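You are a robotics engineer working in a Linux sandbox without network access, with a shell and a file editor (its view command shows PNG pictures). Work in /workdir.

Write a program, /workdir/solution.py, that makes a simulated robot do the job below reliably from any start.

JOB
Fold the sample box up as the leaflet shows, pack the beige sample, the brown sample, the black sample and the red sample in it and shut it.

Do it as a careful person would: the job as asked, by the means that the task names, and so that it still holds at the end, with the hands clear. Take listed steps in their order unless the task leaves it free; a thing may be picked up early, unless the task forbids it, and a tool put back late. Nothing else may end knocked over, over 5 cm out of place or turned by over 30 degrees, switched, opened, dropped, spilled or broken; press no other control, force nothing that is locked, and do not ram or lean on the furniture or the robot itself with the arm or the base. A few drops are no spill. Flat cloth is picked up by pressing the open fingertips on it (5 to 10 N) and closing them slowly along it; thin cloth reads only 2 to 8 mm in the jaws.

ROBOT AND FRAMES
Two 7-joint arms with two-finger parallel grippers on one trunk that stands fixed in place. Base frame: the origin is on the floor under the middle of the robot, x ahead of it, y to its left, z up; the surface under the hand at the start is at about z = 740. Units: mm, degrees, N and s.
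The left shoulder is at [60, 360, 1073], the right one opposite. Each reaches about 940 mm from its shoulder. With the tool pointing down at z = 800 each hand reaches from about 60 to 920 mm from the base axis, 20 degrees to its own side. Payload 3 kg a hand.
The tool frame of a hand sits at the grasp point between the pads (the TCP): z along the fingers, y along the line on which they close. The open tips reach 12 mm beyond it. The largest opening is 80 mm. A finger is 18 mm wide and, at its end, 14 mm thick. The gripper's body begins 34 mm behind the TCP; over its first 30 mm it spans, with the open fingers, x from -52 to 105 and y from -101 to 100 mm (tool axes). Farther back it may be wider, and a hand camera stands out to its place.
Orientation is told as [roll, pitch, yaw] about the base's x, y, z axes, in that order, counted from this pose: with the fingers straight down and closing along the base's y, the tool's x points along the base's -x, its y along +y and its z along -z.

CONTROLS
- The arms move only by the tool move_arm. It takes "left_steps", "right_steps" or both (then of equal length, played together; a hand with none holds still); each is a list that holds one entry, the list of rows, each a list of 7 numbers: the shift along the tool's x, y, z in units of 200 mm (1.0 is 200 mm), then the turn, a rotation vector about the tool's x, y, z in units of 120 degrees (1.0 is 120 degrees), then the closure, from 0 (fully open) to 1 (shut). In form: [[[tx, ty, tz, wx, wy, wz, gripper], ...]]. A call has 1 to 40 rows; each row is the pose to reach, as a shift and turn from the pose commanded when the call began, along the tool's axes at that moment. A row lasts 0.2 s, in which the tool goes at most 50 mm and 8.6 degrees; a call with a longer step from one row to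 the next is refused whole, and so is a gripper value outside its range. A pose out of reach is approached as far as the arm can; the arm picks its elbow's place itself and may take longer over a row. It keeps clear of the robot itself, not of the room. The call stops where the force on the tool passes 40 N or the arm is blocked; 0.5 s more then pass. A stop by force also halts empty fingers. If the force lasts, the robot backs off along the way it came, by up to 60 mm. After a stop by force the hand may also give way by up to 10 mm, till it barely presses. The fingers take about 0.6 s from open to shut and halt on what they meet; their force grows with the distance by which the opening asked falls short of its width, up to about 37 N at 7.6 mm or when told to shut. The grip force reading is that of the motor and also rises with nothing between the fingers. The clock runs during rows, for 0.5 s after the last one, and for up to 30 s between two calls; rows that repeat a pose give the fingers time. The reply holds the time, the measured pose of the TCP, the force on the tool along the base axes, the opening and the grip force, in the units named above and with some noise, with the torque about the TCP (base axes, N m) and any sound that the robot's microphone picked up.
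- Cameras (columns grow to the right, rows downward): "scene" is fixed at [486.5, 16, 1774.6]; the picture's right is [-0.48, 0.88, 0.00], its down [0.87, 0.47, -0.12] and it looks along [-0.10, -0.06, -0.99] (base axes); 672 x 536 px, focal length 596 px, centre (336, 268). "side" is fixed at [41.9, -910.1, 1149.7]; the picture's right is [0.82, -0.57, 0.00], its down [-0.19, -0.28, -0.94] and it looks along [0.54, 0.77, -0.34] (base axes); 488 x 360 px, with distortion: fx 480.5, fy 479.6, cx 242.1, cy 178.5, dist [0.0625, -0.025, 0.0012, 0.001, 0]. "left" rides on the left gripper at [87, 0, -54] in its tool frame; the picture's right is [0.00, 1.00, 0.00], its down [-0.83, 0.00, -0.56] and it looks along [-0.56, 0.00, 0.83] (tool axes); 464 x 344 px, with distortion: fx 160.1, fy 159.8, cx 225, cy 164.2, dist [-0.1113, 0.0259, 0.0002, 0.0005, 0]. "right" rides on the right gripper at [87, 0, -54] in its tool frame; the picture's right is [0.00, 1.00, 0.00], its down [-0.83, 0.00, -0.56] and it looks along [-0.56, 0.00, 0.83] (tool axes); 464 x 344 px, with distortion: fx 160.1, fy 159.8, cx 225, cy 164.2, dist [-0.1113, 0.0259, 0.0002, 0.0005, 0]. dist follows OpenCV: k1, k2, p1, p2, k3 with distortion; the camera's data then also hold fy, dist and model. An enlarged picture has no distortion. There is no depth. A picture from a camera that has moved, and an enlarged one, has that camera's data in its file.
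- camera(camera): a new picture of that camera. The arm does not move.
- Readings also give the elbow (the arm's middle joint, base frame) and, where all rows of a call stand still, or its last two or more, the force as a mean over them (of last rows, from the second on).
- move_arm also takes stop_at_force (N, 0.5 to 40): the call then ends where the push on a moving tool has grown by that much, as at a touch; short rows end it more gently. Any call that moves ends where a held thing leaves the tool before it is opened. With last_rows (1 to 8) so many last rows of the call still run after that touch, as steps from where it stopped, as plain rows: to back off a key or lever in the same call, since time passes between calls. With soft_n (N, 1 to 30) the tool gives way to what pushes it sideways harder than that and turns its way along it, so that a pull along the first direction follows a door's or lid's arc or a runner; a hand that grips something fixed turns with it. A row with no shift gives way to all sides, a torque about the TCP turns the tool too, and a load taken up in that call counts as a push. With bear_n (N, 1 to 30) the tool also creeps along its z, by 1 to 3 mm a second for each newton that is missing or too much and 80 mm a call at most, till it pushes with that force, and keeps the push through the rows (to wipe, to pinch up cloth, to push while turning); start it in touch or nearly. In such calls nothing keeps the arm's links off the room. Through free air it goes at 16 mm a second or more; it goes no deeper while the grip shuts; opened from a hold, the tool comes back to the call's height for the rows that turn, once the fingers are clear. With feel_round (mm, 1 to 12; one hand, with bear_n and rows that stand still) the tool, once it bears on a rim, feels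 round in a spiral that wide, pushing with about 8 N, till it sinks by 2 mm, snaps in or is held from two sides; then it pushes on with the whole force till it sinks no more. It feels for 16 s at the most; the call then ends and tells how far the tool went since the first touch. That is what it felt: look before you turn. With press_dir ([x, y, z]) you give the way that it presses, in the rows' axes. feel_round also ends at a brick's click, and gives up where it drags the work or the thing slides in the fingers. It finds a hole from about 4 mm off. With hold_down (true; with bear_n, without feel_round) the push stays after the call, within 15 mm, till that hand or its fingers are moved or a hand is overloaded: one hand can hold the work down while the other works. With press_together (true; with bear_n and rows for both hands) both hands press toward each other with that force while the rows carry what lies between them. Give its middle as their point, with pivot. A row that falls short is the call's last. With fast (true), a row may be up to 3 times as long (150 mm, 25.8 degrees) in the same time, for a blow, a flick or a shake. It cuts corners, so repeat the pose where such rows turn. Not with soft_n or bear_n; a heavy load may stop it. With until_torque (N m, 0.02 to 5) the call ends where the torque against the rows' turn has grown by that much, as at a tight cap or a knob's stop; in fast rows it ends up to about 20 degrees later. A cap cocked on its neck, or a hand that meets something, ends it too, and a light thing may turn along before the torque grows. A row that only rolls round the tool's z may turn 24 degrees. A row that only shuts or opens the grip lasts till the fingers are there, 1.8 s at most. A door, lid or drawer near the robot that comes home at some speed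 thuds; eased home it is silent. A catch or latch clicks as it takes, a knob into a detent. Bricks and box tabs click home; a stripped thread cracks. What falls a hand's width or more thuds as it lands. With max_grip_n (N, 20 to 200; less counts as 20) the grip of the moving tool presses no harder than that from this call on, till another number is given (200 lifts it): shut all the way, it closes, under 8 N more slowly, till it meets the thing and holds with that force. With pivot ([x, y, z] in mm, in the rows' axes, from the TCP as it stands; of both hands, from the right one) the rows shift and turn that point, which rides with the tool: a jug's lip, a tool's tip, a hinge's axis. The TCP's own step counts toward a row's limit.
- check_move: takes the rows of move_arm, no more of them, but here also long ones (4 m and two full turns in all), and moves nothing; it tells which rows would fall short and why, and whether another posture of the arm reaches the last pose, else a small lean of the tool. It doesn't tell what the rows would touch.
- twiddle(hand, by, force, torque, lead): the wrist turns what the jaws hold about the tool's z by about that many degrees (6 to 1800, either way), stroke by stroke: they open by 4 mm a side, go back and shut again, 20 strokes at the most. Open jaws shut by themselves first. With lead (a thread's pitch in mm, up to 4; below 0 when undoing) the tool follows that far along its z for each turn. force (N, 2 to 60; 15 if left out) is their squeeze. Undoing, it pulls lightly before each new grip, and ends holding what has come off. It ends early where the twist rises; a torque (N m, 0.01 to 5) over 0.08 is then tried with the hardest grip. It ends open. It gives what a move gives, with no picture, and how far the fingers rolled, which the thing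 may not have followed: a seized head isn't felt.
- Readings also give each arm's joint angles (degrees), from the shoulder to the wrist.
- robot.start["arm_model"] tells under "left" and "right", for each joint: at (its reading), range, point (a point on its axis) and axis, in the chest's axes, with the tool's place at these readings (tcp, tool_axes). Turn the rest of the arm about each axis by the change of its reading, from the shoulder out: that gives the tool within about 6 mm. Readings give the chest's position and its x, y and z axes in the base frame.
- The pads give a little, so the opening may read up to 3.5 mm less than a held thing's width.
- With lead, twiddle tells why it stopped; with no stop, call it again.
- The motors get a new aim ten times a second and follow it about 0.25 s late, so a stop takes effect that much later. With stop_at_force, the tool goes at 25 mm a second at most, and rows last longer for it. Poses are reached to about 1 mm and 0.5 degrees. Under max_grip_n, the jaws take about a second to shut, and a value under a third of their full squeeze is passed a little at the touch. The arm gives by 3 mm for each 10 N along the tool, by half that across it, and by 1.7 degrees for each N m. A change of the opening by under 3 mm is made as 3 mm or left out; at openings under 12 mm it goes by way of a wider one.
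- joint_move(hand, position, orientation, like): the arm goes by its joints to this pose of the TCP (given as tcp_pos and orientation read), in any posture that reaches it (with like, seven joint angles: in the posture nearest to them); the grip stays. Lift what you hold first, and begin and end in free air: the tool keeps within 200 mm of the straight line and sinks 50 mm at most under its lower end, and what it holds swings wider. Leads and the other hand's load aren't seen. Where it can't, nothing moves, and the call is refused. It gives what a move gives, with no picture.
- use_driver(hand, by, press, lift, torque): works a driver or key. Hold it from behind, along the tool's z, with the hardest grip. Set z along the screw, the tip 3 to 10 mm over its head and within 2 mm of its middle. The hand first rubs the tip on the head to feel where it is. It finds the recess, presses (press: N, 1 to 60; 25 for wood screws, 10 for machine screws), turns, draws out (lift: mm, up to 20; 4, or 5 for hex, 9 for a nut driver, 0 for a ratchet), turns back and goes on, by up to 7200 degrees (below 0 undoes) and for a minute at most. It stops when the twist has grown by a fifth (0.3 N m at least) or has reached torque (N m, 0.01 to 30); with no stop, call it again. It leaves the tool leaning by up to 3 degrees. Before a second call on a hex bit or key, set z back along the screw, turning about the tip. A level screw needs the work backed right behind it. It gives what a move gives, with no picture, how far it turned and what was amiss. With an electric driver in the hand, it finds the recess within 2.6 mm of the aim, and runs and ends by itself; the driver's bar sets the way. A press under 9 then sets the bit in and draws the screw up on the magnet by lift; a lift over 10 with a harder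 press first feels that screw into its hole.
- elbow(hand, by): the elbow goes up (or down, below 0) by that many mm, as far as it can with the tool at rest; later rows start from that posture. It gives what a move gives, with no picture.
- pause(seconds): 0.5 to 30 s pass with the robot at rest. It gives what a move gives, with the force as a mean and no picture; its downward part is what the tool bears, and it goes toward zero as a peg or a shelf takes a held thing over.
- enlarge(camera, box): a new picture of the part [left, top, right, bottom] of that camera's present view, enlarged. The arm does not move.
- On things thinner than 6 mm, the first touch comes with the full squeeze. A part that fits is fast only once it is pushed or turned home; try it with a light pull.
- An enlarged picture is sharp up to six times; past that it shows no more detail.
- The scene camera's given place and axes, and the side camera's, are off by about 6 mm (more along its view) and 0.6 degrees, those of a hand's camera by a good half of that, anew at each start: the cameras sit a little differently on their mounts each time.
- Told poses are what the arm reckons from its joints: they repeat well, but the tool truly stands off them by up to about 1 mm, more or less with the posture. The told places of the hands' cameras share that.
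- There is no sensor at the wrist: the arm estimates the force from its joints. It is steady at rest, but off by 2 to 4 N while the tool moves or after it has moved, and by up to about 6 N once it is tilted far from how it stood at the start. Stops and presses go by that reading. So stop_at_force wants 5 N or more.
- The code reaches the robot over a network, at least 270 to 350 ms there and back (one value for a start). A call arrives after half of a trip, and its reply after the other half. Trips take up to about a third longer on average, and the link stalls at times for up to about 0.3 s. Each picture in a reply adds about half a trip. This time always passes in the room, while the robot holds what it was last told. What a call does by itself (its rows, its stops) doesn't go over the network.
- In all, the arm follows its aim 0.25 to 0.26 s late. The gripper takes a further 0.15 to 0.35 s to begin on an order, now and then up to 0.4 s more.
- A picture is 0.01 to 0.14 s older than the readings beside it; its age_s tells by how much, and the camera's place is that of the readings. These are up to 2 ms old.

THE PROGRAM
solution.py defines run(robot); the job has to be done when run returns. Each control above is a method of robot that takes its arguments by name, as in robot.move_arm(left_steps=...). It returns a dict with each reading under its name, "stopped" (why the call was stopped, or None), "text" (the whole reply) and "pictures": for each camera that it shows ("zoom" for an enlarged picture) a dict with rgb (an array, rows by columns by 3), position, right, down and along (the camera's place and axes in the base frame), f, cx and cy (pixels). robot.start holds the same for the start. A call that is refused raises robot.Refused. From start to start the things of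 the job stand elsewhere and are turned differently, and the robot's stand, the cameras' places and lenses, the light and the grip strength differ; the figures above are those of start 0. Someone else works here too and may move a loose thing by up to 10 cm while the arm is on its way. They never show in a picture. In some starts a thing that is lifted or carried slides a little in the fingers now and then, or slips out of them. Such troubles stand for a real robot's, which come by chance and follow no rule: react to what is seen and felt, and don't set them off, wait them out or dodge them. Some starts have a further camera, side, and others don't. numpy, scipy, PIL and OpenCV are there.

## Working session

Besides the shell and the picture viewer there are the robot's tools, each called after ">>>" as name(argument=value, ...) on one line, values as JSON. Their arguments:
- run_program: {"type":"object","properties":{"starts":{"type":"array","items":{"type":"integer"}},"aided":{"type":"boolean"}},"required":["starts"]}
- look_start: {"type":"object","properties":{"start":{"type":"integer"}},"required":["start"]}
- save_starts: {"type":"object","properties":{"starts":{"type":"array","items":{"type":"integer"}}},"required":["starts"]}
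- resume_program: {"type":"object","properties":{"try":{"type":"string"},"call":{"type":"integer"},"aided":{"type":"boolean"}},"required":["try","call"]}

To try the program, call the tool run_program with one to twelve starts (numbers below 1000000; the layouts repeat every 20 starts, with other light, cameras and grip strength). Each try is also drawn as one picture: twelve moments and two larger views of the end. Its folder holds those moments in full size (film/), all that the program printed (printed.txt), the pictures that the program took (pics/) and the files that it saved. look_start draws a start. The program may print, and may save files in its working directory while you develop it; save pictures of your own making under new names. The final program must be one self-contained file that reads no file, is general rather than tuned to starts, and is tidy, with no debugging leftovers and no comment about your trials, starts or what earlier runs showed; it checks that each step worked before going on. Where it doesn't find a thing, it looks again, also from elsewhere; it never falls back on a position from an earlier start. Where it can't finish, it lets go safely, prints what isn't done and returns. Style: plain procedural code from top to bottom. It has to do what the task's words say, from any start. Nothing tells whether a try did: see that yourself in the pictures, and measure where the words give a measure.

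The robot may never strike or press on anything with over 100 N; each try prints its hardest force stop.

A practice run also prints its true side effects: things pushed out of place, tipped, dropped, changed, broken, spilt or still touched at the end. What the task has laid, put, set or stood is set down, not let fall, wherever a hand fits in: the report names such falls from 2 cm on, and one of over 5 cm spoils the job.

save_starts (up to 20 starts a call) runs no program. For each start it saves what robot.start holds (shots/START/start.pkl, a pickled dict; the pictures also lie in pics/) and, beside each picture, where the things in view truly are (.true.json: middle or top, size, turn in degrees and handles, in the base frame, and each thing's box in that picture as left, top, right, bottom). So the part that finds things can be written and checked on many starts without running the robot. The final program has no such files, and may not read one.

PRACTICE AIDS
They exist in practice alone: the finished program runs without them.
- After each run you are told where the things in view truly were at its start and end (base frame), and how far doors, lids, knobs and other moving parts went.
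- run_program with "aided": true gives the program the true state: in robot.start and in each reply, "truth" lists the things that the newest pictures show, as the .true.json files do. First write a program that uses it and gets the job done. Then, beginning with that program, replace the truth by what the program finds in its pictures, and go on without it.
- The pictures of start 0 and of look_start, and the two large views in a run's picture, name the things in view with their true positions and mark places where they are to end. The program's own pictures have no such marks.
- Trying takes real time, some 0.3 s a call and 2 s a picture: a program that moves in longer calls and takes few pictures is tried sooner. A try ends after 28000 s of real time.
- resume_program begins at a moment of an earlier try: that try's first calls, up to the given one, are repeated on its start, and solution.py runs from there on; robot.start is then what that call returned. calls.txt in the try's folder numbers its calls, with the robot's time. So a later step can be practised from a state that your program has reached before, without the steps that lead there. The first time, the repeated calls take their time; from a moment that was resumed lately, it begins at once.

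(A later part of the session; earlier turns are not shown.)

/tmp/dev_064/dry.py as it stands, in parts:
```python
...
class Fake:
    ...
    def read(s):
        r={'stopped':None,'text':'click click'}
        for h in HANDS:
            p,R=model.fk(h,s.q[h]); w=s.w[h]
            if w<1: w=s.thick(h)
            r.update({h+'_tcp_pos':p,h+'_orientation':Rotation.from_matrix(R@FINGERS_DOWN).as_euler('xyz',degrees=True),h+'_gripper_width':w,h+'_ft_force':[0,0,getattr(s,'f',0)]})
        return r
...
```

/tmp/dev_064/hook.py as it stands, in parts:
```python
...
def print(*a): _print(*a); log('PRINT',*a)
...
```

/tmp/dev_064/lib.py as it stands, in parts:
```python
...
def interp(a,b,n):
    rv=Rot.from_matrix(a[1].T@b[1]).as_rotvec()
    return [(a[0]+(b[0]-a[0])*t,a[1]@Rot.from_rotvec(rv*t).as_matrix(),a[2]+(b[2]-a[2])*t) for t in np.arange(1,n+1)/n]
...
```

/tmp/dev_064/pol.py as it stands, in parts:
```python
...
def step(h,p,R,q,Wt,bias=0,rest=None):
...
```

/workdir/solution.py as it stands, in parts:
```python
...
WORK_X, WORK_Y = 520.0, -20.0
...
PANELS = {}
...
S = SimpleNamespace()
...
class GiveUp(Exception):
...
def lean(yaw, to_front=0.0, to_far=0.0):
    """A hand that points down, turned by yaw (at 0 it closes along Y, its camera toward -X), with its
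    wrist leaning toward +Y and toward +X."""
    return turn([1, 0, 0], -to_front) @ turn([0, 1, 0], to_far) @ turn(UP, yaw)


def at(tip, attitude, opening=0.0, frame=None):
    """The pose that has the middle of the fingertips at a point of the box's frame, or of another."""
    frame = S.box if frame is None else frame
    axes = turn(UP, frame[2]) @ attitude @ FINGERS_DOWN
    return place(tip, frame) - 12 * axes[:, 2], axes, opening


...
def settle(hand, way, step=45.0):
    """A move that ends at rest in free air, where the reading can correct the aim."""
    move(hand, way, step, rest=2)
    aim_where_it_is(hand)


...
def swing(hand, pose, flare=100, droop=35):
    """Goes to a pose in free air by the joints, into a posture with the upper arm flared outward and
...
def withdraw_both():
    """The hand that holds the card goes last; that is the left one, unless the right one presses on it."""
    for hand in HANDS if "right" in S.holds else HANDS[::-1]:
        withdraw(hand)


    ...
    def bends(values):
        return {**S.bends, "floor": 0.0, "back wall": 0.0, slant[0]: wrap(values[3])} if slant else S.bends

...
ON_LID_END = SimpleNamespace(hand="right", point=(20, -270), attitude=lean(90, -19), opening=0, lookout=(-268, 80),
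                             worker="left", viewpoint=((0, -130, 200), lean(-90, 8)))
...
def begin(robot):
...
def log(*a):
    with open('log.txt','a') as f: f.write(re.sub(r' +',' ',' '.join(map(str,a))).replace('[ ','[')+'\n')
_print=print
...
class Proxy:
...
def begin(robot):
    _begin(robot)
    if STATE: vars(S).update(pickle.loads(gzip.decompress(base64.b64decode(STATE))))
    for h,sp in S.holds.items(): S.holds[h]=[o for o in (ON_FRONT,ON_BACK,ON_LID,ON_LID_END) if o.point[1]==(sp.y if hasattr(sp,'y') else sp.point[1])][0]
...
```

```bash
cd /workdir; sed -n 420,800p dev/p3_job.py
```

```text
    move("left", [hook(96, 7), hook(82, 18), hook(66, 42), hook(42, 62, 52, 5), hook(14, 68, 58, 10),
                  hook(0, 70, 58, 10)], 8, rest=15)
    move("left", [hook(45, 66, 58, 10), hook(75, 66, 58, 10), hook(75, 130, 58, 10)], 15)
    settle("left", at([45, 170, 130], lean(0, 0, 6), 80))
    if front_lies_flat():
        raise Hitch("the front wall still lies flat")


def roll_front_wall():
    """Stands the front wall up and curls the strip over it, till the inner wall hangs between the fingers.  The
    finger pushes close to the wall's top at first, so that the narrow strip there folds and forces the ears down.
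    A strip that is curled already is straddled instead."""
    if S.bends["inner wall"]:
        move("left", [finger_edge(y, z, 38, 80, 58, 10) for y, z in ((66, 130), (66, 64))], 20, rest=1)
        move("left", [finger_edge(23, 79, 38, 80, 58, 10), finger_edge(51, 57, 38, 44, 58, 10)], 6, rest=1)
    else:
        move("left", [finger_edge(y, z, 25, 70, 58, 10, 14) for y, z in ((150, 125), (150, 62), (118, 66))], 20, rest=1)
        move("left", [finger_edge(y, z, 25, 70, 58, 10, 14) for y, z in ((90, 71), (76, 69), (66, 63), (60, 57))], 6)
        push_through("left", [finger_edge(y, z, 25, 70, 58, 10) for y, z in ((72, 45), (60, 46), (48, 47))], 3, 3)
    push_through("left", [finger_edge(48, 47, 25, 44, 58, 10), finger_edge(43, 40, 12, 44, 58, 10),
                          finger_edge(42, 25, 0, 44, 58, 10)], 5, 1)
    S.bends["inner wall"] = 65.0
    push_through("left", [finger_edge(50, 16, 0, 34, 52, 5), finger_edge(54, 10, 0, 30, 52, 5)], 3, 1)


def press_tabs_home():
    """Pinches the inner wall against the front wall, which brings the tabs over their slots, and rocks the hand
    if they stick on the floor; then the fingers only guide the walls, while the hand's body presses on their top."""
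    def astride(y, height, opening, tilt=0):
        return at([52, y, height], lean(0, tilt, 5), opening)

    for y in (78.3, 79.5, 77, 78.3):
        move("left", astride(76, 10, 0), 3, rest=8, may_stop=True)
        aim_where_it_is("left")
        move("left", shifted("left", opening=0), rest=3, may_stop=True)
        if width("left") > 12.5:
            move("left", astride(76, 12, 0, 10), 1, rest=8, may_stop=True)
            move("left", astride(76, 10, 0), 1, rest=3, may_stop=True)
        if not 6 < width("left") < 12.5:
            raise Hitch(f"the front wall is {width('left'):.0f} mm thick between the fingers")
        S.box[:2] = place([0, tip_of("left")[1] - 78.3, 0], S.box)[:2]
        move("left", astride(78.3, tip_of("left")[2] - 4, 0), 2, may_stop=True)
        move("left", shifted("left", opening=9), rest=4, may_stop=True)
        move("left", astride(y, tip_of("left")[2] - 11.5, 9), 1.5, rest=3, may_stop=True)
        if S.clicks < 2:
            move("left", astride(78.3, 5, 16), 4, rest=3, may_stop=True)
        if S.clicks >= 2:
            return
    raise Hitch("the tabs were not heard to click")


def lock_front_wall():
    """Rolls the inner wall over the ears and pushes its tabs home."""
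    hold_down(ON_BACK)
    swing("left", at([45, 170, 130], lean(0, 0, 6)))
    S.springy |= {"front wall", "wall top", "inner wall", "tab+", "tab-"}
    S.bends.update({"front wall": 50.0, "wall top": 30.0})
    if not S.bends["inner wall"] and front_lies_flat():
        raise_front_wall()
    roll_front_wall()
    try:
        press_tabs_home()
    finally:
        move("left", shifted("left", UP * 5, width("left") + 24), 2, rest=3, may_stop=True)
    move("left", raised("left", 75))
    S.springy = {"back ear+", "back ear-"}
    S.bends.update({"front wall": 89.5, "wall top": 84.0, "inner wall": 95.0, "side+": 89.5, "side-": 89.5,
                    "front ear+": 90.0, "front ear-": 90.0})


def astride_front(tilt, opening=0, above=0):
    """The right hand across the front wall, with the tray tipped back by tilt."""
    to_far = np.interp(S.box[0], (400, 600), (18, 0))
    hinge = np.array([0, -81.6, CARD / 2])
    tip = [10, 78.3, 9 + 0.35 * to_far + above]
    return at(hinge + turn([1, 0, 0], tilt) @ (tip - hinge), lean(0, -tilt, to_far), opening)


def see_how_it_rests():
    """Looks whether the box rests on its floor or on its lid, and how steeply the other part stands up."""
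    withdraw_both()
    swing("left", at([0, -30, 230], lean(-90), 80))
    view, S.springy = look("left"), {"back ear+", "back ear-"}
    fits = [fit_box([view], S.box, slant=(panel, angle))
            for panel in ("floor", "back wall") for angle in (5, 20, 35, 50, 65)]
    fit = max(fits, key=lambda fit: 2 * fit.hits - fit.expected)
    if fit.share < 0.6:
        raise Lost("the box was not seen clearly")
    S.box, S.bends = fit.frame, fit.bends
    S.springy |= set(PANELS) - LID_PANELS if S.bends["floor"] else LID_PANELS


def grip_front_wall():
    tilt = S.bends["floor"]
    withdraw_both()
    swing("right", astride_front(tilt, 40, 160), flare=0)
    if not tilt:
        locate("right")
    settle("right", [astride_front(tilt, 40, 60), astride_front(tilt, 40)], 25)
    set_opening("right", 0)
    if not 6 < width("right") < 12.5:
        raise Hitch("the front wall is not between the fingers")


def tip_tray(to):
    """Turns the tray, held by its front wall, about the back wall's hinge."""
    tilts = np.linspace(S.bends["floor"], to, int(abs(to - S.bends["floor"]) / 6) + 2)
    arc = [astride_front(tilt) for tilt in tilts]
    move("right", arc[1:], 20, rest=1, may_stop=True)
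    S.bends["floor"] = tilts[np.argmin([np.linalg.norm(pose[0] - S.aim["right"][0]) for pose in arc])]


def let_tray_go():
    set_opening("right", 40)
    move("right", astride_front(S.bends["floor"], 40, 60))
    move("right", raised("right", 280))
    swing("right", at([40, -380, 280], lean(90), 0))
    see_how_it_rests()


def raise_back_wall():
    """Tips the tray on its back, so that the table bends the back wall up square to the floor.  The crease then
    keeps the tray up at a slant, while the lid lies flat."""
    grip_front_wall()
    tip_tray(90)
    wait(6)
    tip_tray(SLANT + 3)
    let_tray_go()
    if S.bends["floor"] < 24:
        raise Hitch("the tray has sunk back")


def hold_lid(spot):
    """Holds the lid down at a spot; if the tray has come down on its floor, it is first tipped back again."""
    if S.holds.get(spot.hand) is not spot:
        see_how_it_rests()
        if S.bends["floor"] < 24:
            raise_back_wall()
    hold_down(spot)


def fold_near_wing():
    hold_lid(ON_LID_END)
    crease(ON_LID_END, "wing-", -220, lean(-90, 7), 156, 6, 90)


def fold_far_wing():
    hold_lid(ON_LID)
    crease(ON_LID, "wing+", -243, lean(90, -10), 156, 6, 90)


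def fold_flap():
    """The flap is folded less far, so that it will spring against the inner wall and keep the lid shut."""
    hold_lid(ON_LID)
    crease(ON_LID, "flap", 50, lean(180, 0, 5), 134, 4, 76, lean(180, -10, 5))


def set_tray_down():
    """Sets the tray back on its floor; the lid rises with it."""
    see_how_it_rests()
    if S.bends["floor"]:
        grip_front_wall()
        tip_tray(6)
        feel("right", astride_front(0), 4, 8)
        S.bends.update({"floor": 0.0, "back wall": SLANT})
        let_tray_go()
    if S.bends["back wall"] < 18:
        raise Hitch("the lid does not stand up")


# ---------------------------------------------------------------- packing and shutting

# Where each sample goes in the tray, with the hand's yaw: three side by side and one across behind them.
SLOTS = {"beige": (-53, 8, 0), "brown": (0, 8, 0), "black": (53, 8, 0), "red": (0, -53, -90)}


def set_in_slot(colour, grip):
    """Carries the held sample low over the table, lifts it over the front wall and sets it down in its slot."""
    frame, _, _, span = grip
    x, y, yaw = SLOTS[colour]
    if at_the_tray(frame):
        way = [raised("left", 70)]
    else:
        start = within([*frame[:2], TABLE], S.box)
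        way = [raised("left", 30), at([start[0], max(start[1], 150), 30], lean(frame[2] - S.box[2])),
               at([0, 160, 30], lean(0)), at([0, 145, 70], lean(0))]
    for _ in range(3):
        before = S.box
        carry(colour, way + [at([0, 40, 70], lean(-90))], span)
        locate("left")
        way = []
        if np.linalg.norm(S.box - before) < 4:
            break
    for nudge in ((0, 0), (0, -3), (0, 3), (3, 0), (-3, 0)):
        carry(colour, [at([x + nudge[0], y + nudge[1], 66], lean(yaw))], span)
        aim_where_it_is("left")
        lower(at([x + nudge[0], y + nudge[1], CARD + GRIP_HEIGHT - 1], lean(yaw)))
        if tip_of("left")[2] < CARD + GRIP_HEIGHT + 7:
            break
    else:
        raise Hitch("the sample finds no room in the box")
    check_hold(colour, span)
    S.samples[colour] = np.array([*place(tip_of("left"), S.box)[:2], S.box[2] + yaw + 90])
    set_opening("left", 73)
    S.packed.append(colour)
    move("left", raised("left", 110))


def pack(colour):
    """Takes a sample by its ends and packs it; after a hitch, a sample that is still held is set down."""
    grip = take(colour, True)
    if grip is None:
        park(colour)
        grip = take(colour, True)
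    if grip is None:
        raise Hitch("there is no room to take the sample by its ends")
    try:
        set_in_slot(colour, grip)
    except Hitch:
        if S.aim["left"][2] < 1:
            move("left", raised("left", 75))
            put_aside(colour, grip)
        raise


def on_lid(wall, lid, radius):
    """Y and height of a point on the outside of the lid, with the back wall and the lid bent by these angles."""
    both = wall + lid
    return (-81.6 - 47 * cos(wall) - radius * cos(both) - CARD / 2 * sin(both),
            CARD / 2 + 47 * sin(wall) + radius * sin(both) - CARD / 2 * cos(both))


def from_behind(y, height, tilt):
    """The right hand's closed fingers, leaning back, with the front corner of their tips at y and height."""
    return at([0, y - 9 * cos(tilt), height - 9 * sin(tilt)], lean(90, -tilt))


def from_front(y, height, tilt):
    """The left hand's closed fingers, leaning forward, with the rear corner of their tips at y and height."""
    return at([0, y + 9 * cos(tilt), height - 9 * sin(tilt)], lean(-90, tilt))


def behind_lid(steps):
    return [from_behind(*on_lid(wall, lid, radius), tilt) for wall, lid, radius, tilt in steps]


def stand_back_wall():
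    """The right fingertips push the lid upright by its end, then go down behind it and push by its hinge:
    there the wall has to follow."""
    move("right", raised("right", 280))
    swing("right", from_behind(-370, 280, 40))
    settle("right", [from_behind(y, z, 40) for y, z in ((-330, 140), (-300, 62), (-280, 62))], 30)
    move("right", behind_lid([(36, 4, 130, 40), (50, 15, 125, 40), (62, 18, 125, 40), (72, 22, 125, 40)])
         + [from_behind(-96, 112, 40), from_behind(-118, 54, 40)], 12)
    move("right", [from_behind(y, height, 40) for y, height in ((-105, 59), (-93, 64), (-76, 67))], 6, rest=1)


def lid_stands_up():
    """Finds the box from the front, then looks from behind whether its lid hides the table beyond the front wall."""
    S.bends.update({"back wall": 88.0, "lid": 92.0, "flap": 88.0})
    settle("right", at([0, -60, 200], lean(90), 80))
    settle("left", at([0, 170, 130], lean(-90)))
    locate("left")
    withdraw("left")
    wait(3)
    return card_seen(look("right"), place(grid(np.linspace(-60, 60, 12), np.linspace(135, 170, 12)), S.box))


def shut_lid():
    """The right hand swings the lid over; the left steadies the tray, then tucks the flap inside."""
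    swing("left", at([0, 60, 190], lean(-90)))
    locate("left")
    settle("left", [from_front(130, 140, 35), from_front(75, 62, 35)])
    move("left", from_front(75, 49, 35), 2, rest=1)
    stand_back_wall()
    move("right", behind_lid([(89, 35, 35, 35), (89, 48, 50, 30), (89, 58, 65, 25), (89, 63, 72, 25)]), 8, rest=1)
    move("left", [from_front(88, 62, 35), from_front(105, 80, 25)], 10)
    move("right", behind_lid([(89, 68, 76, 25)]), 8, rest=1)
    move("left", [from_front(y, z, 25) for y, z in ((90, 82), (75, 80), (66, 76))], 6, rest=1)
    move_both([from_front(y, z, 25) for y, z in ((67, 66), (68, 58), (71, 58))],
              behind_lid([(89, 73, 78, 25), (89, 79, 80, 25), (89, 84, 81, 25)]), 4, rest=1)
    move("left", [from_front(88, 62, 25), from_front(150, 90, 25)], 10)
    feel("right", behind_lid([(90, 87, 82, 20), (90, 97, 84, 15)]), 4, 25)
    pressed = tip_of("right")[2]
    wait(8)
    move("right", raised("right", 80), 15)
    if lid_stands_up() or pressed > 54:
        raise Hitch("the lid is not down")


# ---------------------------------------------------------------- the job

def get_ready():
    views = attempt("find the blank", survey)
    attempt("measure the blank", calibrate_cameras)
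    map_table(views)
    look_for_samples(COLOURS, views)
    S.work = work_place()
    swing("right", at([480, -400, 200], lean(0), 0, BASE))
    clear_the_way()
    attempt("slide the blank to its place", slide_blank)


def fold_sides():
    for end in "+-":
        attempt("fold a side up", fold_side, end)


def fold_ears():
    for hand, name in (("right", "back ear-"), ("right", "back ear+"), ("left", "front ear+"), ("left", "front ear-")):
        attempt(f"fold a {name[:-1]} in", fold_ear, hand, name)


def fold_front():
    attempt("straighten the sides", straighten_sides)
    attempt("lock the front wall", lock_front_wall)


def fold_back():
    attempt("raise the back wall", raise_back_wall)


def fold_lid():
    attempt("fold the near wing", fold_near_wing)
    attempt("fold the far wing", fold_far_wing)
    attempt("fold the flap", fold_flap)
    attempt("set the tray down", set_tray_down)


def pack_samples():
    for colour in COLOURS:
        attempt(f"pack the {colour} sample", pack, colour)


def shut():
    attempt("shut the lid", shut_lid)


STEPS = [("laying the blank out", get_ready), ("folding the sides", fold_sides), ("folding the ears", fold_ears),
         ("locking the front wall", fold_front), ("raising the back wall", fold_back),
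         ("folding the wings and the flap", fold_lid), ("packing the samples", pack_samples),
         ("shutting the lid", shut)]


def begin(robot):
    S.robot, S.reading = robot, robot.start
    S.aim = {hand: measured(hand) for hand in HANDS}
    S.camera_error = {hand: np.zeros(6) for hand in HANDS}
    S.box, S.to_edge = np.array([500.0, 0.0, 0.0]), np.ones(MAP.shape[:2])
    S.bends, S.springy = dict.fromkeys(PANELS, 0.0), set()
    S.holds, S.samples, S.packed, S.clicks = {}, {}, [], 0


def run(robot):
    begin(robot)
    for index, (_, step) in enumerate(STEPS):
        try:
            step()
        except (GiveUp, Hitch, robot.Refused) as trouble:
            print(f"Stopped: {trouble}.  Not done: {', '.join(name for name, _ in STEPS[index:])}.")
            break
    else:
        print("The box is folded, packed and shut.")
    withdraw_both()
```

```bash
cd /workdir; cat dev/hook.py; cat dev/build.sh dev/res.sh; ls runs | tail -20; ls runs/069_start125* | head
```

```text
# ======== development hook (not part of the final program)
import pickle,sys,gzip,base64,traceback,re
np.set_printoptions(precision=1,suppress=True,linewidth=250)
D=SimpleNamespace(n=0,truth={},things=[],views=0,last=None,saw=set())
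NM={'side+':'left side','side-':'right side','front ear+':'left front ear','front ear-':'right front ear','back ear+':'left back ear','back ear-':'right back ear','front wall':'front wall','wall top':'wall top','inner wall':'inner wall','back wall':'back wall','lid':'lid','flap':'lid flap','wing+':'left lid wing','wing-':'right lid wing'}
SH={'side+':'sF','side-':'sN','front ear+':'efF','front ear-':'efN','back ear+':'ebF','back ear-':'ebN','front wall':'fw','wall top':'top','inner wall':'in','back wall':'bw','lid':'lid','flap':'flap','wing+':'wF','wing-':'wN'}
def log(*a):
    with open('log.txt','a') as f: f.write(re.sub(r' +',' ',' '.join(map(str,a))).replace('[ ','[')+'\n')
_print=print
def print(*a): _print(*a); log('PRINT',*a)
def tb(k): return D.truth.get('sample box '+NM[k],{}).get('now')
def truebox():
    b=D.truth.get('sample box')
    if b is None: return None
    fr=np.array([*b['centre'][:2],wrap(b['yaw']-180)]); A=[(0,0)]; B=[b['centre'][:2]]
    flat=lambda *ks: all(abs(tb(k) or 0)<1 for k in ks)
    P={'side+':(86.6,0),'side-':(-86.6,0),'front wall':(0,81.6),'back wall':(0,-81.6)}
    up=b['centre'][2]>746
    if up: A,B,P=[],[],{'back wall':(0,-81.6)}
    if flat('back wall') or up: P['lid']=(0,-128.6)
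    if flat('back wall','lid') or up: P['flap']=(0,-281.7)
    if flat('front wall') and not up: P['wall top']=(0,128.5)
    for k,p in P.items():
        t=D.truth.get('sample box '+NM[k])
        if t and t['name'] in D.saw: A.append(p); B.append(t['pivot'][:2])
    if up and len(A)<2: return None
    if not up and (len(A)<4 or 'sample box' not in D.saw): return fr
    A,B=np.array(A,float),np.array(B,float); a,b=A-A.mean(0),B-B.mean(0); th=np.degrees(np.arctan2((a[:,0]*b[:,1]-a[:,1]*b[:,0]).sum(),(a*b).sum()))
    return np.r_[B.mean(0)-turn(UP,th)[:2,:2]@A.mean(0),th]
class Proxy:
    def __init__(s,r): s.r=r; s.start=r.start; s.Refused=r.Refused; s.note(r.start)
    def note(s,r):
        if r.get('truth'):
            D.things=r['truth']; D.saw={t['name'] for t in D.things}
            for t in r['truth']: D.truth[t['name']]=t
    def __getattr__(s,name):
        def call(**kw):
            st=[f for f in traceback.extract_stack()[:-1] if f.name not in('move','play','move_both','feel','settle','set_opening','look','swing','wait','<lambda>','lower','carry','push_through')][-1]
            try: r=getattr(s.r,name)(**kw)
            except s.Refused as e: log('REFUSED',name,st.name,e); raise
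            D.n+=1; s.note(r)
            if name=='camera': D.last=r['pictures'][kw['camera']]; return r
            hs=[h for h in HANDS if h+'_steps' in kw or kw.get('hand')==h]
            o=f"[{D.n}] {st.name}:{st.lineno}{'' if name=='move_arm' else ' '+name[:5]} {r.get('clock')}"; Rz=turn(UP,S.box[2])
            for h in hs:
                p,R,w=measured(h,r); o+=f" {h[0].upper()}{within(p+12*R[:,2],S.box)} F{np.round(np.array(r[h+'_ft_force'])@Rz).astype(int)} w{w}"
                if name=='joint_move': o+=f" q{np.round(r[h+'_joint angles']).astype(int)}"
            for h in HANDS:
                if h not in hs and (h in S.holds or not hs): o+=f" {h[0]}F{np.round(np.array(r[h+'_ft_force'])@Rz).astype(int)}"
            A={k:tb(k) for k in NM if tb(k) is not None}; old=getattr(D,'A',{})
            o+=' | '+' '.join(f'{SH[k]}={v:.0f}' for k,v in A.items() if abs(v-old.get(k,0))>1.5); D.A={k:v if abs(v-old.get(k,0))>1.5 else old.get(k,0) for k,v in A.items()}
            t=truebox()
            if 'sample box' in D.saw and D.truth['sample box']['centre'][2]>743: o+=' tilt=%.0f'%np.degrees(np.arcsin(min(1,(D.truth['sample box']['centre'][2]-741.3)/81.6)))
            if t is not None and 'sample box' in D.saw and np.abs(t-S.box).max()>1.5: o+=f' box{t-S.box}'
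            extra=[l for l in r['text'].split('\n') if not l.startswith(('clock','left_','right_','chest','left joints','right joints','stops so far')) and l!=r['stopped'] and 'its own' not in l]
            sp=re.sub(r'stopped in row |the force on the tool |; the comm.*|\(the read.*?\)','',r['stopped'] or '').replace('changed by as much as was asked','touch')
            log(o,('| '+sp) if sp else '',*extra)
            with open('joints.txt','a') as f: f.write(' '.join(map(str,[D.n]+[v for h in HANDS for k in ('_tcp_pos','_orientation','_joint angles','_elbow') for v in r[h+k]]))+'\n')
            return r
        return call
_look,_locate,_see,_fit=look,locate,see_samples,fit_box
def look(hand):
    v=_look(hand)
    with open('views.pkl','ab') as f: pickle.dump(dict(n=D.n,hand=hand,picture=D.last,reading={k:x for k,x in S.reading.items() if k not in('pictures','truth','text')},box=S.box.copy(),bends=dict(S.bends),springy=set(S.springy),error=dict(S.camera_error),tint=getattr(S,'tint',None),things=D.things,true=truebox(),true_bends={k:tb(k) for k in NM},by=traceback.extract_stack()[-3].name),f)
    return v
def fit_box(*a,**k):
    f=_fit(*a,**k); D.fits.append(f); return f
D.fits=[]
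def locate(hand):
    D.fits=[]
    try: return _locate(hand)
    finally:
        t=truebox(); log(f'[{D.n}] LOC {hand[0]} {S.box} err',None if t is None else S.box-t,*[f'hits {f.hits} {f.share:.2f}' for f in D.fits])
_sr,_so,_cs=see_how_it_rests,still_out,card_seen
def see_how_it_rests():
    try: _sr()
    finally: t=truebox(); log('BEND floor %.1f bw %.1f'%(S.bends['floor'],S.bends['back wall']),'true',tb('back wall'),'z',D.truth['sample box']['centre'][2],S.box,None if t is None else S.box-t)
def card_seen(v,P):
    px=project(v,P); t=pick(v.valid-cv2.dilate(silhouette(v,S.box,S.bends),np.ones((7,7))),px)>0.99; t&=room(S.to_edge,on_table(v.position,P))>0
    log('CARD',t.sum(),'%.2f'%pick(cardness(v),px)[t].mean() if t.any() else '-'); return _cs(v,P)
def still_out(v,n,*a):
    r=_so(v,n,*a)
    if r: log(f'OUT {n} true {tb(n)}')
    return r
def see_samples(*a):
    r=_see(*a); T=[t for t in D.things if t['name']=='sample']; o=[]
    for c in sorted(r):
        f=S.samples[c]; t=min(T,key=lambda t:np.linalg.norm(t['centre'][:2]-f[:2])) if T else None
        o.append(f'{c}{np.round(f).astype(int)}'+(f" e{np.r_[f[:2]-t['centre'][:2],wrap(f[2]-t['yaw'],-90,180)]}" if t and np.linalg.norm(t['centre'][:2]-f[:2])<40 else ''))
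    log(f'[{D.n}] SEE',*o); return r
def staged(i,step):
    def go():
        log(f'==== stage {i} call {D.n}'); pickle.dump({k:v for k,v in vars(S).items() if k not in('robot','reading')},open(f'state{i}.pkl','wb'))
        if FIRST<=i<=LAST: step()
        if i==0 and FIRST==0: log('work',S.work,'cam',*[np.array2string(S.camera_error[h],precision=2) for h in HANDS])
        if i==LAST: raise StopIteration
    return go
STEPS=[(n,staged(i,s)) for i,(n,s) in enumerate(STEPS)]
_begin,_run=begin,run
def begin(robot):
    _begin(robot)
    if STATE: vars(S).update(pickle.loads(gzip.decompress(base64.b64decode(STATE))))
    for h,sp in S.holds.items(): S.holds[h]=[o for o in (ON_FRONT,ON_BACK,ON_LID,ON_LID_END) if o.point[1]==(sp.y if hasattr(sp,'y') else sp.point[1])][0]
def run(robot):
    try: _run(Proxy(robot))
    except StopIteration: pickle.dump({k:v for k,v in vars(S).items() if k not in('robot','reading')},open(f'state{LAST+1}.pkl','wb')); log(f'==== stage {LAST+1} call {D.n}')
    except Exception: log(traceback.format_exc()); raise
#!/bin/bash
# build.sh            -> final solution.py
# build.sh dev [first last [state.pkl]] -> with the logging hook
cd /workdir; cat dev/p0_head.py dev/p1_motion.py dev/p2_vision.py dev/p2b_things.py dev/p3_job.py > /tmp/main.py
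if [ "$1" = dev ]; then
  (cat /tmp/main.py; echo "FIRST,LAST=${2:-0},${3:-99}"; if [ -n "$4" ]; then echo "STATE='$(gzip -c $4 | base64 -w0)'"; else echo "STATE=None"; fi; cat dev/hook.py $5) > solution.py
else cp /tmp/main.py solution.py; fi
python3 -m py_compile solution.py && wc -l solution.py
#!/bin/bash
cd /workdir; date +%T; python3 dev/view.py; tail -n ${1:-60} $(ls -d runs/* | tail -1)/log.txt
065_start145
065_start146
065_start148
065_start150
065_start151
065_start152
065_start153
065_start155
065_start156
065_start158
066_start145
067_start145
068_start145
069_start125
069_start130
069_start145
069_start160
069_start161
069_start165
069_start173
calls.txt
film
film.png
joints.txt
log.txt
pics
printed.txt
solution.py
state0.pkl
state1.pkl
```

>>> look_start(start=185)

```text
clock: 0.0
left_tcp_pos: [480.0, 230.5, 1038.2]
left_orientation: [0.0, 0.0, 0.0]
left_ft_force: [0.0, 0.0, 0.0]
left_torque: [0.0, 0.0, 0.0]
left_gripper_width: 80.0
left_grip_force: 0.2
left_joint angles: [8.2, -16.5, 8.7, 141.6, 3.0, 54.8, 14.8]
left_elbow: [47.1, 348.8, 1399.0]
right_tcp_pos: [488.2, -230.9, 983.4]
right_orientation: [0.0, -0.1, 0.1]
right_ft_force: [0.0, 0.0, 0.0]
right_torque: [0.0, 0.0, 0.0]
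right_gripper_width: 80.0
right_grip_force: 0.1
right_joint angles: [10.4, -10.1, 6.4, 144.2, 1.5, 45.8, 15.6]
right_elbow: [83.1, -345.9, 1398.1]
chest position: [0.0, -0.1, 1073.0]
chest axes: [[1.0, 0.0, 0.0], [0.0, 1.0, 0.0], [0.0, 0.0, 1.0]]
pictures: runs/070_start185/pics/000_scene.png, runs/070_start185/pics/000_right.png, runs/070_start185/pics/000_left.png, runs/070_start185/pics/000_side.png
```

View /workdir/runs/070_start185/pics/000_scene.png

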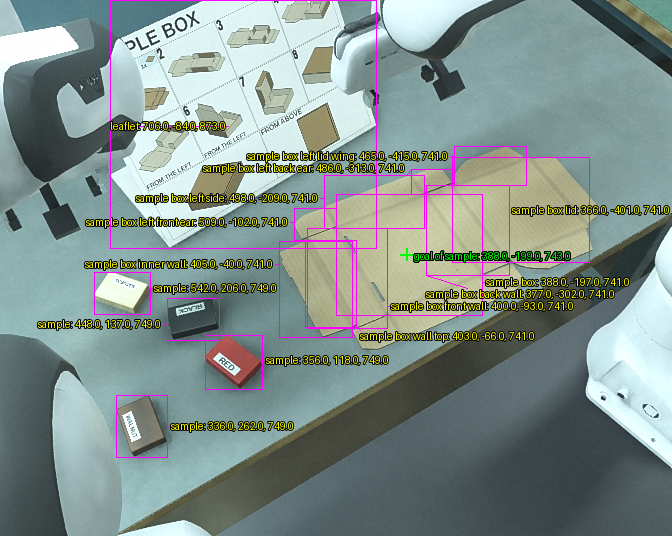

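```bash
cd /workdir; grep -n "==== stage" runs/069_start125/log.txt; awk '/==== stage 4/{f=1} f' runs/069_start125/log.txt | cut -c1-230 | head -70; grep -n "^work" runs/069_start125/log.txt
```

```text
1:==== stage 0 call 0
87:==== stage 1 call 95
127:==== stage 2 call 131
204:==== stage 3 call 201
243:==== stage 4 call 238
267:==== stage 5 call 261
==== stage 4 call 238
[239] withdraw:271 508.9 L[54.7 77.9 115.3] F[-1 0 -1] w40.0 rF[1 -7 27] | 
[240] withdraw:276 511.2 L[102.2 327.7 129.8] F[-1 0 0] w40.0 rF[1 -8 28] | 
[241] withdraw:271 512.8 R[-6.5 -100.2 34.7] F[0 -1 0] w80.0 | 
[242] withdraw:276 516.7 R[105.2 -410.2 131.1] F[0 -1 0] w80.0 | 
[243] grip_front_wall:1206 joint 523.8 R[10.4 78.2 175.5] F[0 0 -1] w80.0 q[34 16 16 120 11 57 43] | 
[244] grip_front_wall:1206 525.4 R[10.5 78.3 175.6] F[0 0 -1] w40.0 | 
[245] LOC r [366. -7.4 -0.6] err [-0.6 0.2 -0.3] hits 224 0.99
[246] grip_front_wall:1209 528.8 R[10.1 77.7 15.6] F[0 0 0] w40.0 | 
[247] grip_front_wall:1210 530.3 R[10.1 77.7 15.3] F[-1 1 -1] w9.3 | 
[248] tip_tray:1219 534.6 R[8.8 -95.6 162. ] F[-4 -3 1] w9.0 | ebF=90 ebN=90 in=93 bw=88 tilt=90 
[249] raise_back_wall:1236 pause 541.5 lF[-1 1 -1] rF[-3 -3 1] | tilt=90 
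[250] tip_tray:1219 544.3 R[9.6 34.6 112.3] F[-1 -1 -2] w9.0 | ebF=85 ebN=86 bw=39 tilt=39 
[251] let_tray_go:1224 545.8 R[9.7 34.6 112.3] F[-1 -1 -2] w40.0 | tilt=38 
[252] let_tray_go:1225 547.2 R[9.7 -3.3 158.4] F[-1 0 -3] w40.0 | tilt=38 
[253] let_tray_go:1226 548.6 R[8.2 -4. 282. ] F[-1 -2 -3] w40.0 | tilt=38 
[254] let_tray_go:1227 joint 553.5 R[40. -381. 280.5] F[0 -1 0] w40.0 q[-123 61 125 154 -48 78 -55] | tilt=38 
[255] let_tray_go:1227 555.0 R[40.1 -380.7 280.4] F[0 -1 0] w0.0 | tilt=38 
[256] withdraw:276 556.5 R[108.6 -411.4 279.7] F[0 0 -2] w0.0 | tilt=38 
[257] withdraw:271 557.9 L[102.7 328.7 169.6] F[-1 1 -1] w40.0 | tilt=38 
[258] withdraw:276 559.4 L[100.2 328.5 229.3] F[0 0 -1] w40.0 | tilt=38 
[259] see_how_it_rests:1192 joint 562.1 L[-0.1 -30.5 230.4] F[-1 1 0] w40.0 q[-35 43 94 130 -49 64 -4] | tilt=38 
[260] see_how_it_rests:1192 563.5 L[-0.2 -30.2 229.9] F[-1 0 0] w80.0 | tilt=38 
BEND floor 38.4 bw 0.0 true 38.9 z 792.0 [365.8 -9.2 -0.7] None
==== stage 5 call 261
[262] withdraw:276 567.6 L[101.5 330.3 230. ] F[0 -1 0] w80.0 | tilt=38 box[-0.1 1.8 -0. ] 
[263] see_how_it_rests:1192 joint 570.4 L[-0.2 -30.3 229.8] F[-1 1 0] w80.0 q[-36 39 93 131 -46 62 -6] | tilt=38 
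BEND floor 38.3 bw 0.0 true 38.9 z 792.0 [365.9 -9.4 -0.8] None
[265] withdraw:276 574.5 L[101.7 330.8 229.1] F[-1 0 0] w80.0 | tilt=38 box[-0.3 2.1 0. ] 
REFUSED joint_move hold_down it found no way there; nothing moved
REFUSED joint_move hold_down it found no way there; nothing moved
[266] hold_down:969 joint 581.1 R[20. -268.5 79.9] F[0 -1 -2] w0.0 q[38 -1 -24 165 58 21 -130] | tilt=38 box[-0.9 2.1 0.1] 
[267] LOC r [365.2 -7.5 -0.8] err [0.1 -0.2 -0.2] hits 129 1.00
[268] hold_down:971 583.5 R[19.8 -269.1 9.5] F[-1 -2 -1] w0.0 | tilt=38 
[269] hold_down:973 585.3 R[20. -269. 5.4] F[-8 2 32] w0.0 | tilt=39 
[270] press_down:261 587.0 R[20. -269. 5.5] F[-7 2 30] w0.0 | tilt=39 
[271] press_down:261 588.7 R[20. -269.1 5.5] F[-2 -1 28] w0.0 | tilt=39 
[272] inspect:985 joint 592.0 L[-0.8 -130. 200. ] F[0 1 0] w80.0 q[-15 46 79 120 -54 55 1] rF[-2 0 28] | tilt=39 
[273] inspect:985 594.0 L[-0.5 -130. 199.9] F[-1 1 0] w0.0 rF[-2 -1 28] | tilt=39 
[274] LOC l [367.1 -9.7 -0.9] err [1.1 -1.3 -0.1] hits 86 1.00
REFUSED joint_move crease it found no way there; nothing moved
REFUSED joint_move crease it found no way there; nothing moved
REFUSED joint_move crease it found no way there; nothing moved
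[275] crease:1024 597.6 L[-96.4 -191.2 132.1] F[-1 0 0] w0.0 rF[-1 0 28] | tilt=39 left hand out of reach, approached as far as the arm can: row 4 (row 4: the arm would meet the other arm; short by 23.0 mm and 0.0 degrees)
PRINT fold the near wing: the left hand does not reach
[276] withdraw:271 599.0 L[-96.6 -184.9 171.4] F[-1 1 -2] w0.0 rF[-2 -1 28] | tilt=39 
[277] withdraw:276 600.3 L[-96.3 -185.4 216.6] F[-2 1 -1] w0.0 rF[-2 -1 28] | tilt=39 left hand out of reach, approached as far as the arm can: row 2 (row 2: the arm would meet the other arm; short by 13.0 mm and 0.0 degrees)
[278] withdraw:271 601.6 R[17.1 -280.2 34.1] F[0 -1 -3] w0.0 | tilt=38 box[-2.1 1.3 0.1] 
[279] withdraw:276 602.8 R[16.9 -280.2 48.3] F[-1 -1 -2] w0.0 | tilt=38 box[-2.1 1.3 0.1] right hand out of reach, approached as far as the arm can: row 1 (row 1: the arm would meet the other arm; short by 26.0 mm and 0.0 degrees)
[280] withdraw:271 603.8 R[17.2 -280.2 49.1] F[-1 -1 -2] w0.0 | tilt=38 box[-2.1 1.3 0.1] right hand out of reach, approached as far as the arm can: row 1 (row 1: the arm would meet the other arm; short by 39.0 mm and 0.0 degrees)
[281] withdraw:276 605.1 R[17.1 -280.2 49.1] F[-1 -1 -2] w0.0 | tilt=38 box[-2.1 1.3 0.1] right hand out of reach, approached as far as the arm can: row 1 (row 1: the arm would meet the other arm; short by 36.0 mm and 0.0 degrees)
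[282] withdraw:276 606.3 L[-95.9 -185.8 217.3] F[-1 1 -1] w0.0 | tilt=38 box[-2.1 1.3 0.1] left hand out of reach, approached as far as the arm can: row 1 (row 1: the arm would meet the other arm; short by 13.0 mm and 0.0 degrees)
[283] see_how_it_rests:1192 joint 608.3 L[0. -30. 230.] F[-1 1 0] w0.0 q[-36 39 93 131 -46 61 -6] | tilt=38 box[-2.1 1.3 0.1] 
[284] see_how_it_rests:1192 610.1 L[0. -30.2 229.9] F[-1 0 0] w80.0 | tilt=38 box[-2.1 1.3 0.1] 
BEND floor 38.4 bw 0.0 true 38.8 z 792.0 [365.3 -9.6 -0.8] [0.3 -1.2 0. ]
[286] withdraw:271 612.5 R[18.3 -293.8 86.8] F[0 -1 -2] w0.0 | tilt=38 
[287] withdraw:276 615.0 R[111.5 -405.1 230. ] F[-1 -1 0] w0.0 | tilt=38 
[288] withdraw:276 617.9 L[99. 331.1 230.7] F[0 0 -1] w80.0 | tilt=38 
REFUSED joint_move hold_down it found no way there; nothing moved
REFUSED joint_move hold_down it found no way there; nothing moved
[289] hold_down:969 joint 620.9 R[20.3 -268.3 80.1] F[0 -1 0] w0.0 q[46 -2 -32 165 58 21 -131] | tilt=38 
[290] LOC r [364.8 -8.4 -0.9] err [-0.2 -0. -0. ] hits 129 0.99
[291] hold_down:971 623.2 R[19.7 -269.7 9.1] F[0 -1 0] w0.0 | tilt=38 
[292] hold_down:973 625.1 R[19.5 -269.8 5.4] F[-8 2 35] w0.0 | tilt=38 
[293] press_down:261 626.8 R[19.6 -269.8 5.5] F[-8 2 27] w0.0 | tilt=38 
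[294] press_down:261 628.5 R[19.6 -269.8 5.5] F[0 0 25] w0.0 | tilt=38 
[295] inspect:985 joint 631.9 L[-0.1 -129.6 200.6] F[-1 0 0] w80.0 q[-15 47 80 120 -54 55 1] rF[0 1 28] | tilt=38 
[296] inspect:985 633.7 L[-0.8 -130.2 199.9] F[-2 1 0] w0.0 rF[0 0 28] | tilt=38 
[297] LOC l [366.7 -10.3 -1. ] err [1.7 -1.9 -0.2] hits 86 1.00
REFUSED joint_move crease it found no way there; nothing moved
86:work [365. -2. 0.] cam [-2.18 0.34 5.67 -0.44 -0.04 0.29] [-1.07 -4.1 -3.9 -0.39 -0.4 0.19]
```

```bash
cd /workdir; python3 - <<'E'
import json,glob
for d in sorted(glob.glob('shots/*'),key=lambda s:int(s.split('/')[-1])):
    f=glob.glob(d+'/pics/*scene.true.json') or glob.glob(d+'/**/*scene.true.json',recursive=True)
    if not f: continue
    T=json.load(open(f[0])); T=T if isinstance(T,list) else T.get('things',T)
    n=int(d.split('/')[-1])
    if n>=20: continue
    o=[]
    for t in T:
        if t['name'] in('sample box','leaflet','sample'):
            c=t.get('centre') or t.get('top'); o.append(f"{t['name'][-4:]}({c[0]:.0f},{c[1]:.0f})")
    print(n,*o)
E
grep -h "^work" runs/06[39]*/log.txt | cut -c1-30
```

```text
0  box(405,-167) mple(653,170) mple(431,160) mple(575,78) mple(629,-69) flet(727,-374)
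1  box(358,-285) mple(443,-17) mple(361,87) mple(345,220) mple(609,140) flet(734,-181)
2  box(542,-235) mple(728,211) mple(499,140) mple(535,24) mple(801,21)
3  box(562,-94) mple(462,308) mple(385,152) mple(603,279) mple(502,170) flet(858,-122)
4  box(608,-133) mple(411,203) mple(406,-32) mple(525,257) mple(546,141) flet(855,-166)
5  box(388,-197) mple(542,206) mple(336,262) mple(448,137) mple(356,118) flet(706,-84)
6  box(465,-190) mple(649,236) mple(547,210) mple(480,102) mple(355,128)
7  box(410,-145) mple(483,99) mple(392,235) mple(588,62) mple(612,271)
8  box(550,-262) mple(358,60) mple(400,184) mple(514,247) mple(602,67) flet(805,-201)
9  box(447,-175) mple(339,335) mple(494,144) mple(498,252) mple(353,159) flet(791,-28)
10  box(433,-218) mple(584,112) mple(447,320) mple(462,149) mple(339,40)
11  box(454,-85) mple(551,307) mple(514,168) mple(594,212) mple(687,142) flet(809,-133)
12  box(433,-136) mple(347,308) mple(435,181) mple(547,171) mple(347,150) flet(855,-78)
13  box(531,-254) mple(401,0) mple(296,-169) mple(512,185) mple(522,97)
14  box(477,-167) mple(431,154) mple(498,349) mple(571,116) mple(577,233)
15  box(568,-189) mple(656,59) mple(576,125) mple(699,187) mple(754,88)
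16  box(447,-182) mple(580,124) mple(417,94) mple(496,151) mple(647,-9) flet(829,-237)
17  box(467,-171) mple(358,53) mple(510,329) mple(441,157) mple(583,243)
18  box(500,-123) mple(681,218) mple(537,168) mple(688,109) mple(444,159)
19  box(660,-255) mple(799,26) mple(615,87) mple(643,247) mple(765,253)
work [395. -14. 0.] cam [-3.96
work [505. -20. 0.] cam [-0.55
work [365. -2. 0.] cam [-0.96 
work [425. -20. 0.] cam [-0.49
work [495. -20. 0.] cam [0.15 
work [595. -20. 0.] cam [0.41 
work [495. -20. 0.] cam [2.23 
work [645. -20. 0.] cam [1.52 
work [365. -2. 0.] cam [-2.18 
work [445. -20. 0.] cam [-1.66
work [365. -2. 0.] cam [0.13 1
work [410. -20. 0.] cam [-1.42
work [395. -14. 0.] cam [4.55 
work [365. -2. 0.] cam [-0.18 
work [430. -20. 0.] cam [-1.51
```

```bash
cd /workdir; cat > dev/probe_base.py <<'E'
# kinematic probe in free air: nothing is looked at or touched
def locate(hand): return None
def still_out(*a): return False
def touch_table(hand, pose_at):
    settle(hand, [pose_at(h) for h in (70, 10, 4)]); return 2.0
def press_down(hand, spot, ease=(0,0,0)): S.holds[hand]=spot
def wait(s): pass
def see_how_it_rests():
    withdraw_both(); swing("left", at([0, -30, 230], lean(-90), 80))
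def setx(x):
    S.box=np.array([x,np.interp(x,(360,410),(0,WORK_Y)),0.0]); S.bends=dict.fromkeys(PANELS,0.0); S.holds={}
def trial(name,step,*a):
    log('#### ',name)
    try: step(*a); r='ok'
    except Hitch as h:
        r='HITCH '+str(h)
        if 'missed' not in r: withdraw_both()
    log('#### ',name,'->',r); _print(name,r)
E
cat > /tmp/probe1.py <<'E'
exec(open('/workdir/dev/probe_base.py').read()) if False else None
E
cat dev/probe_base.py > /tmp/probe1.py; cat >> /tmp/probe1.py <<'E'
def run(robot):
    begin(Proxy(robot))
    for x in (350,365,395):
        for far in (0,6,12):
            setx(x); S.bends["floor"]=38.0
            ON_LID_END.attitude=lean(90,-19,far)
            withdraw_both()
            swing("right", at([40, -380, 280], lean(90), 0))
            trial(f'wing x={x} far={far}',fold_near_wing)
E
dev/build.sh dev 0 99 "" /tmp/probe1.py; tail -30 solution.py
```

```text
1610 solution.py
    try: _run(Proxy(robot))
    except StopIteration: pickle.dump({k:v for k,v in vars(S).items() if k not in('robot','reading')},open(f'state{LAST+1}.pkl','wb')); log(f'==== stage {LAST+1} call {D.n}')
    except Exception: log(traceback.format_exc()); raise
# kinematic probe in free air: nothing is looked at or touched
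def locate(hand): return None
def still_out(*a): return False
def touch_table(hand, pose_at):
    settle(hand, [pose_at(h) for h in (70, 10, 4)]); return 2.0
def press_down(hand, spot, ease=(0,0,0)): S.holds[hand]=spot
def wait(s): pass
def see_how_it_rests():
    withdraw_both(); swing("left", at([0, -30, 230], lean(-90), 80))
def setx(x):
    S.box=np.array([x,np.interp(x,(360,410),(0,WORK_Y)),0.0]); S.bends=dict.fromkeys(PANELS,0.0); S.holds={}
def trial(name,step,*a):
    log('#### ',name)
    try: step(*a); r='ok'
    except Hitch as h:
        r='HITCH '+str(h)
        if 'missed' not in r: withdraw_both()
    log('#### ',name,'->',r); _print(name,r)
def run(robot):
    begin(Proxy(robot))
    for x in (350,365,395):
        for far in (0,6,12):
            setx(x); S.bends["floor"]=38.0
            ON_LID_END.attitude=lean(90,-19,far)
            withdraw_both()
            swing("right", at([40, -380, 280], lean(90), 0))
            trial(f'wing x={x} far={far}',fold_near_wing)
```

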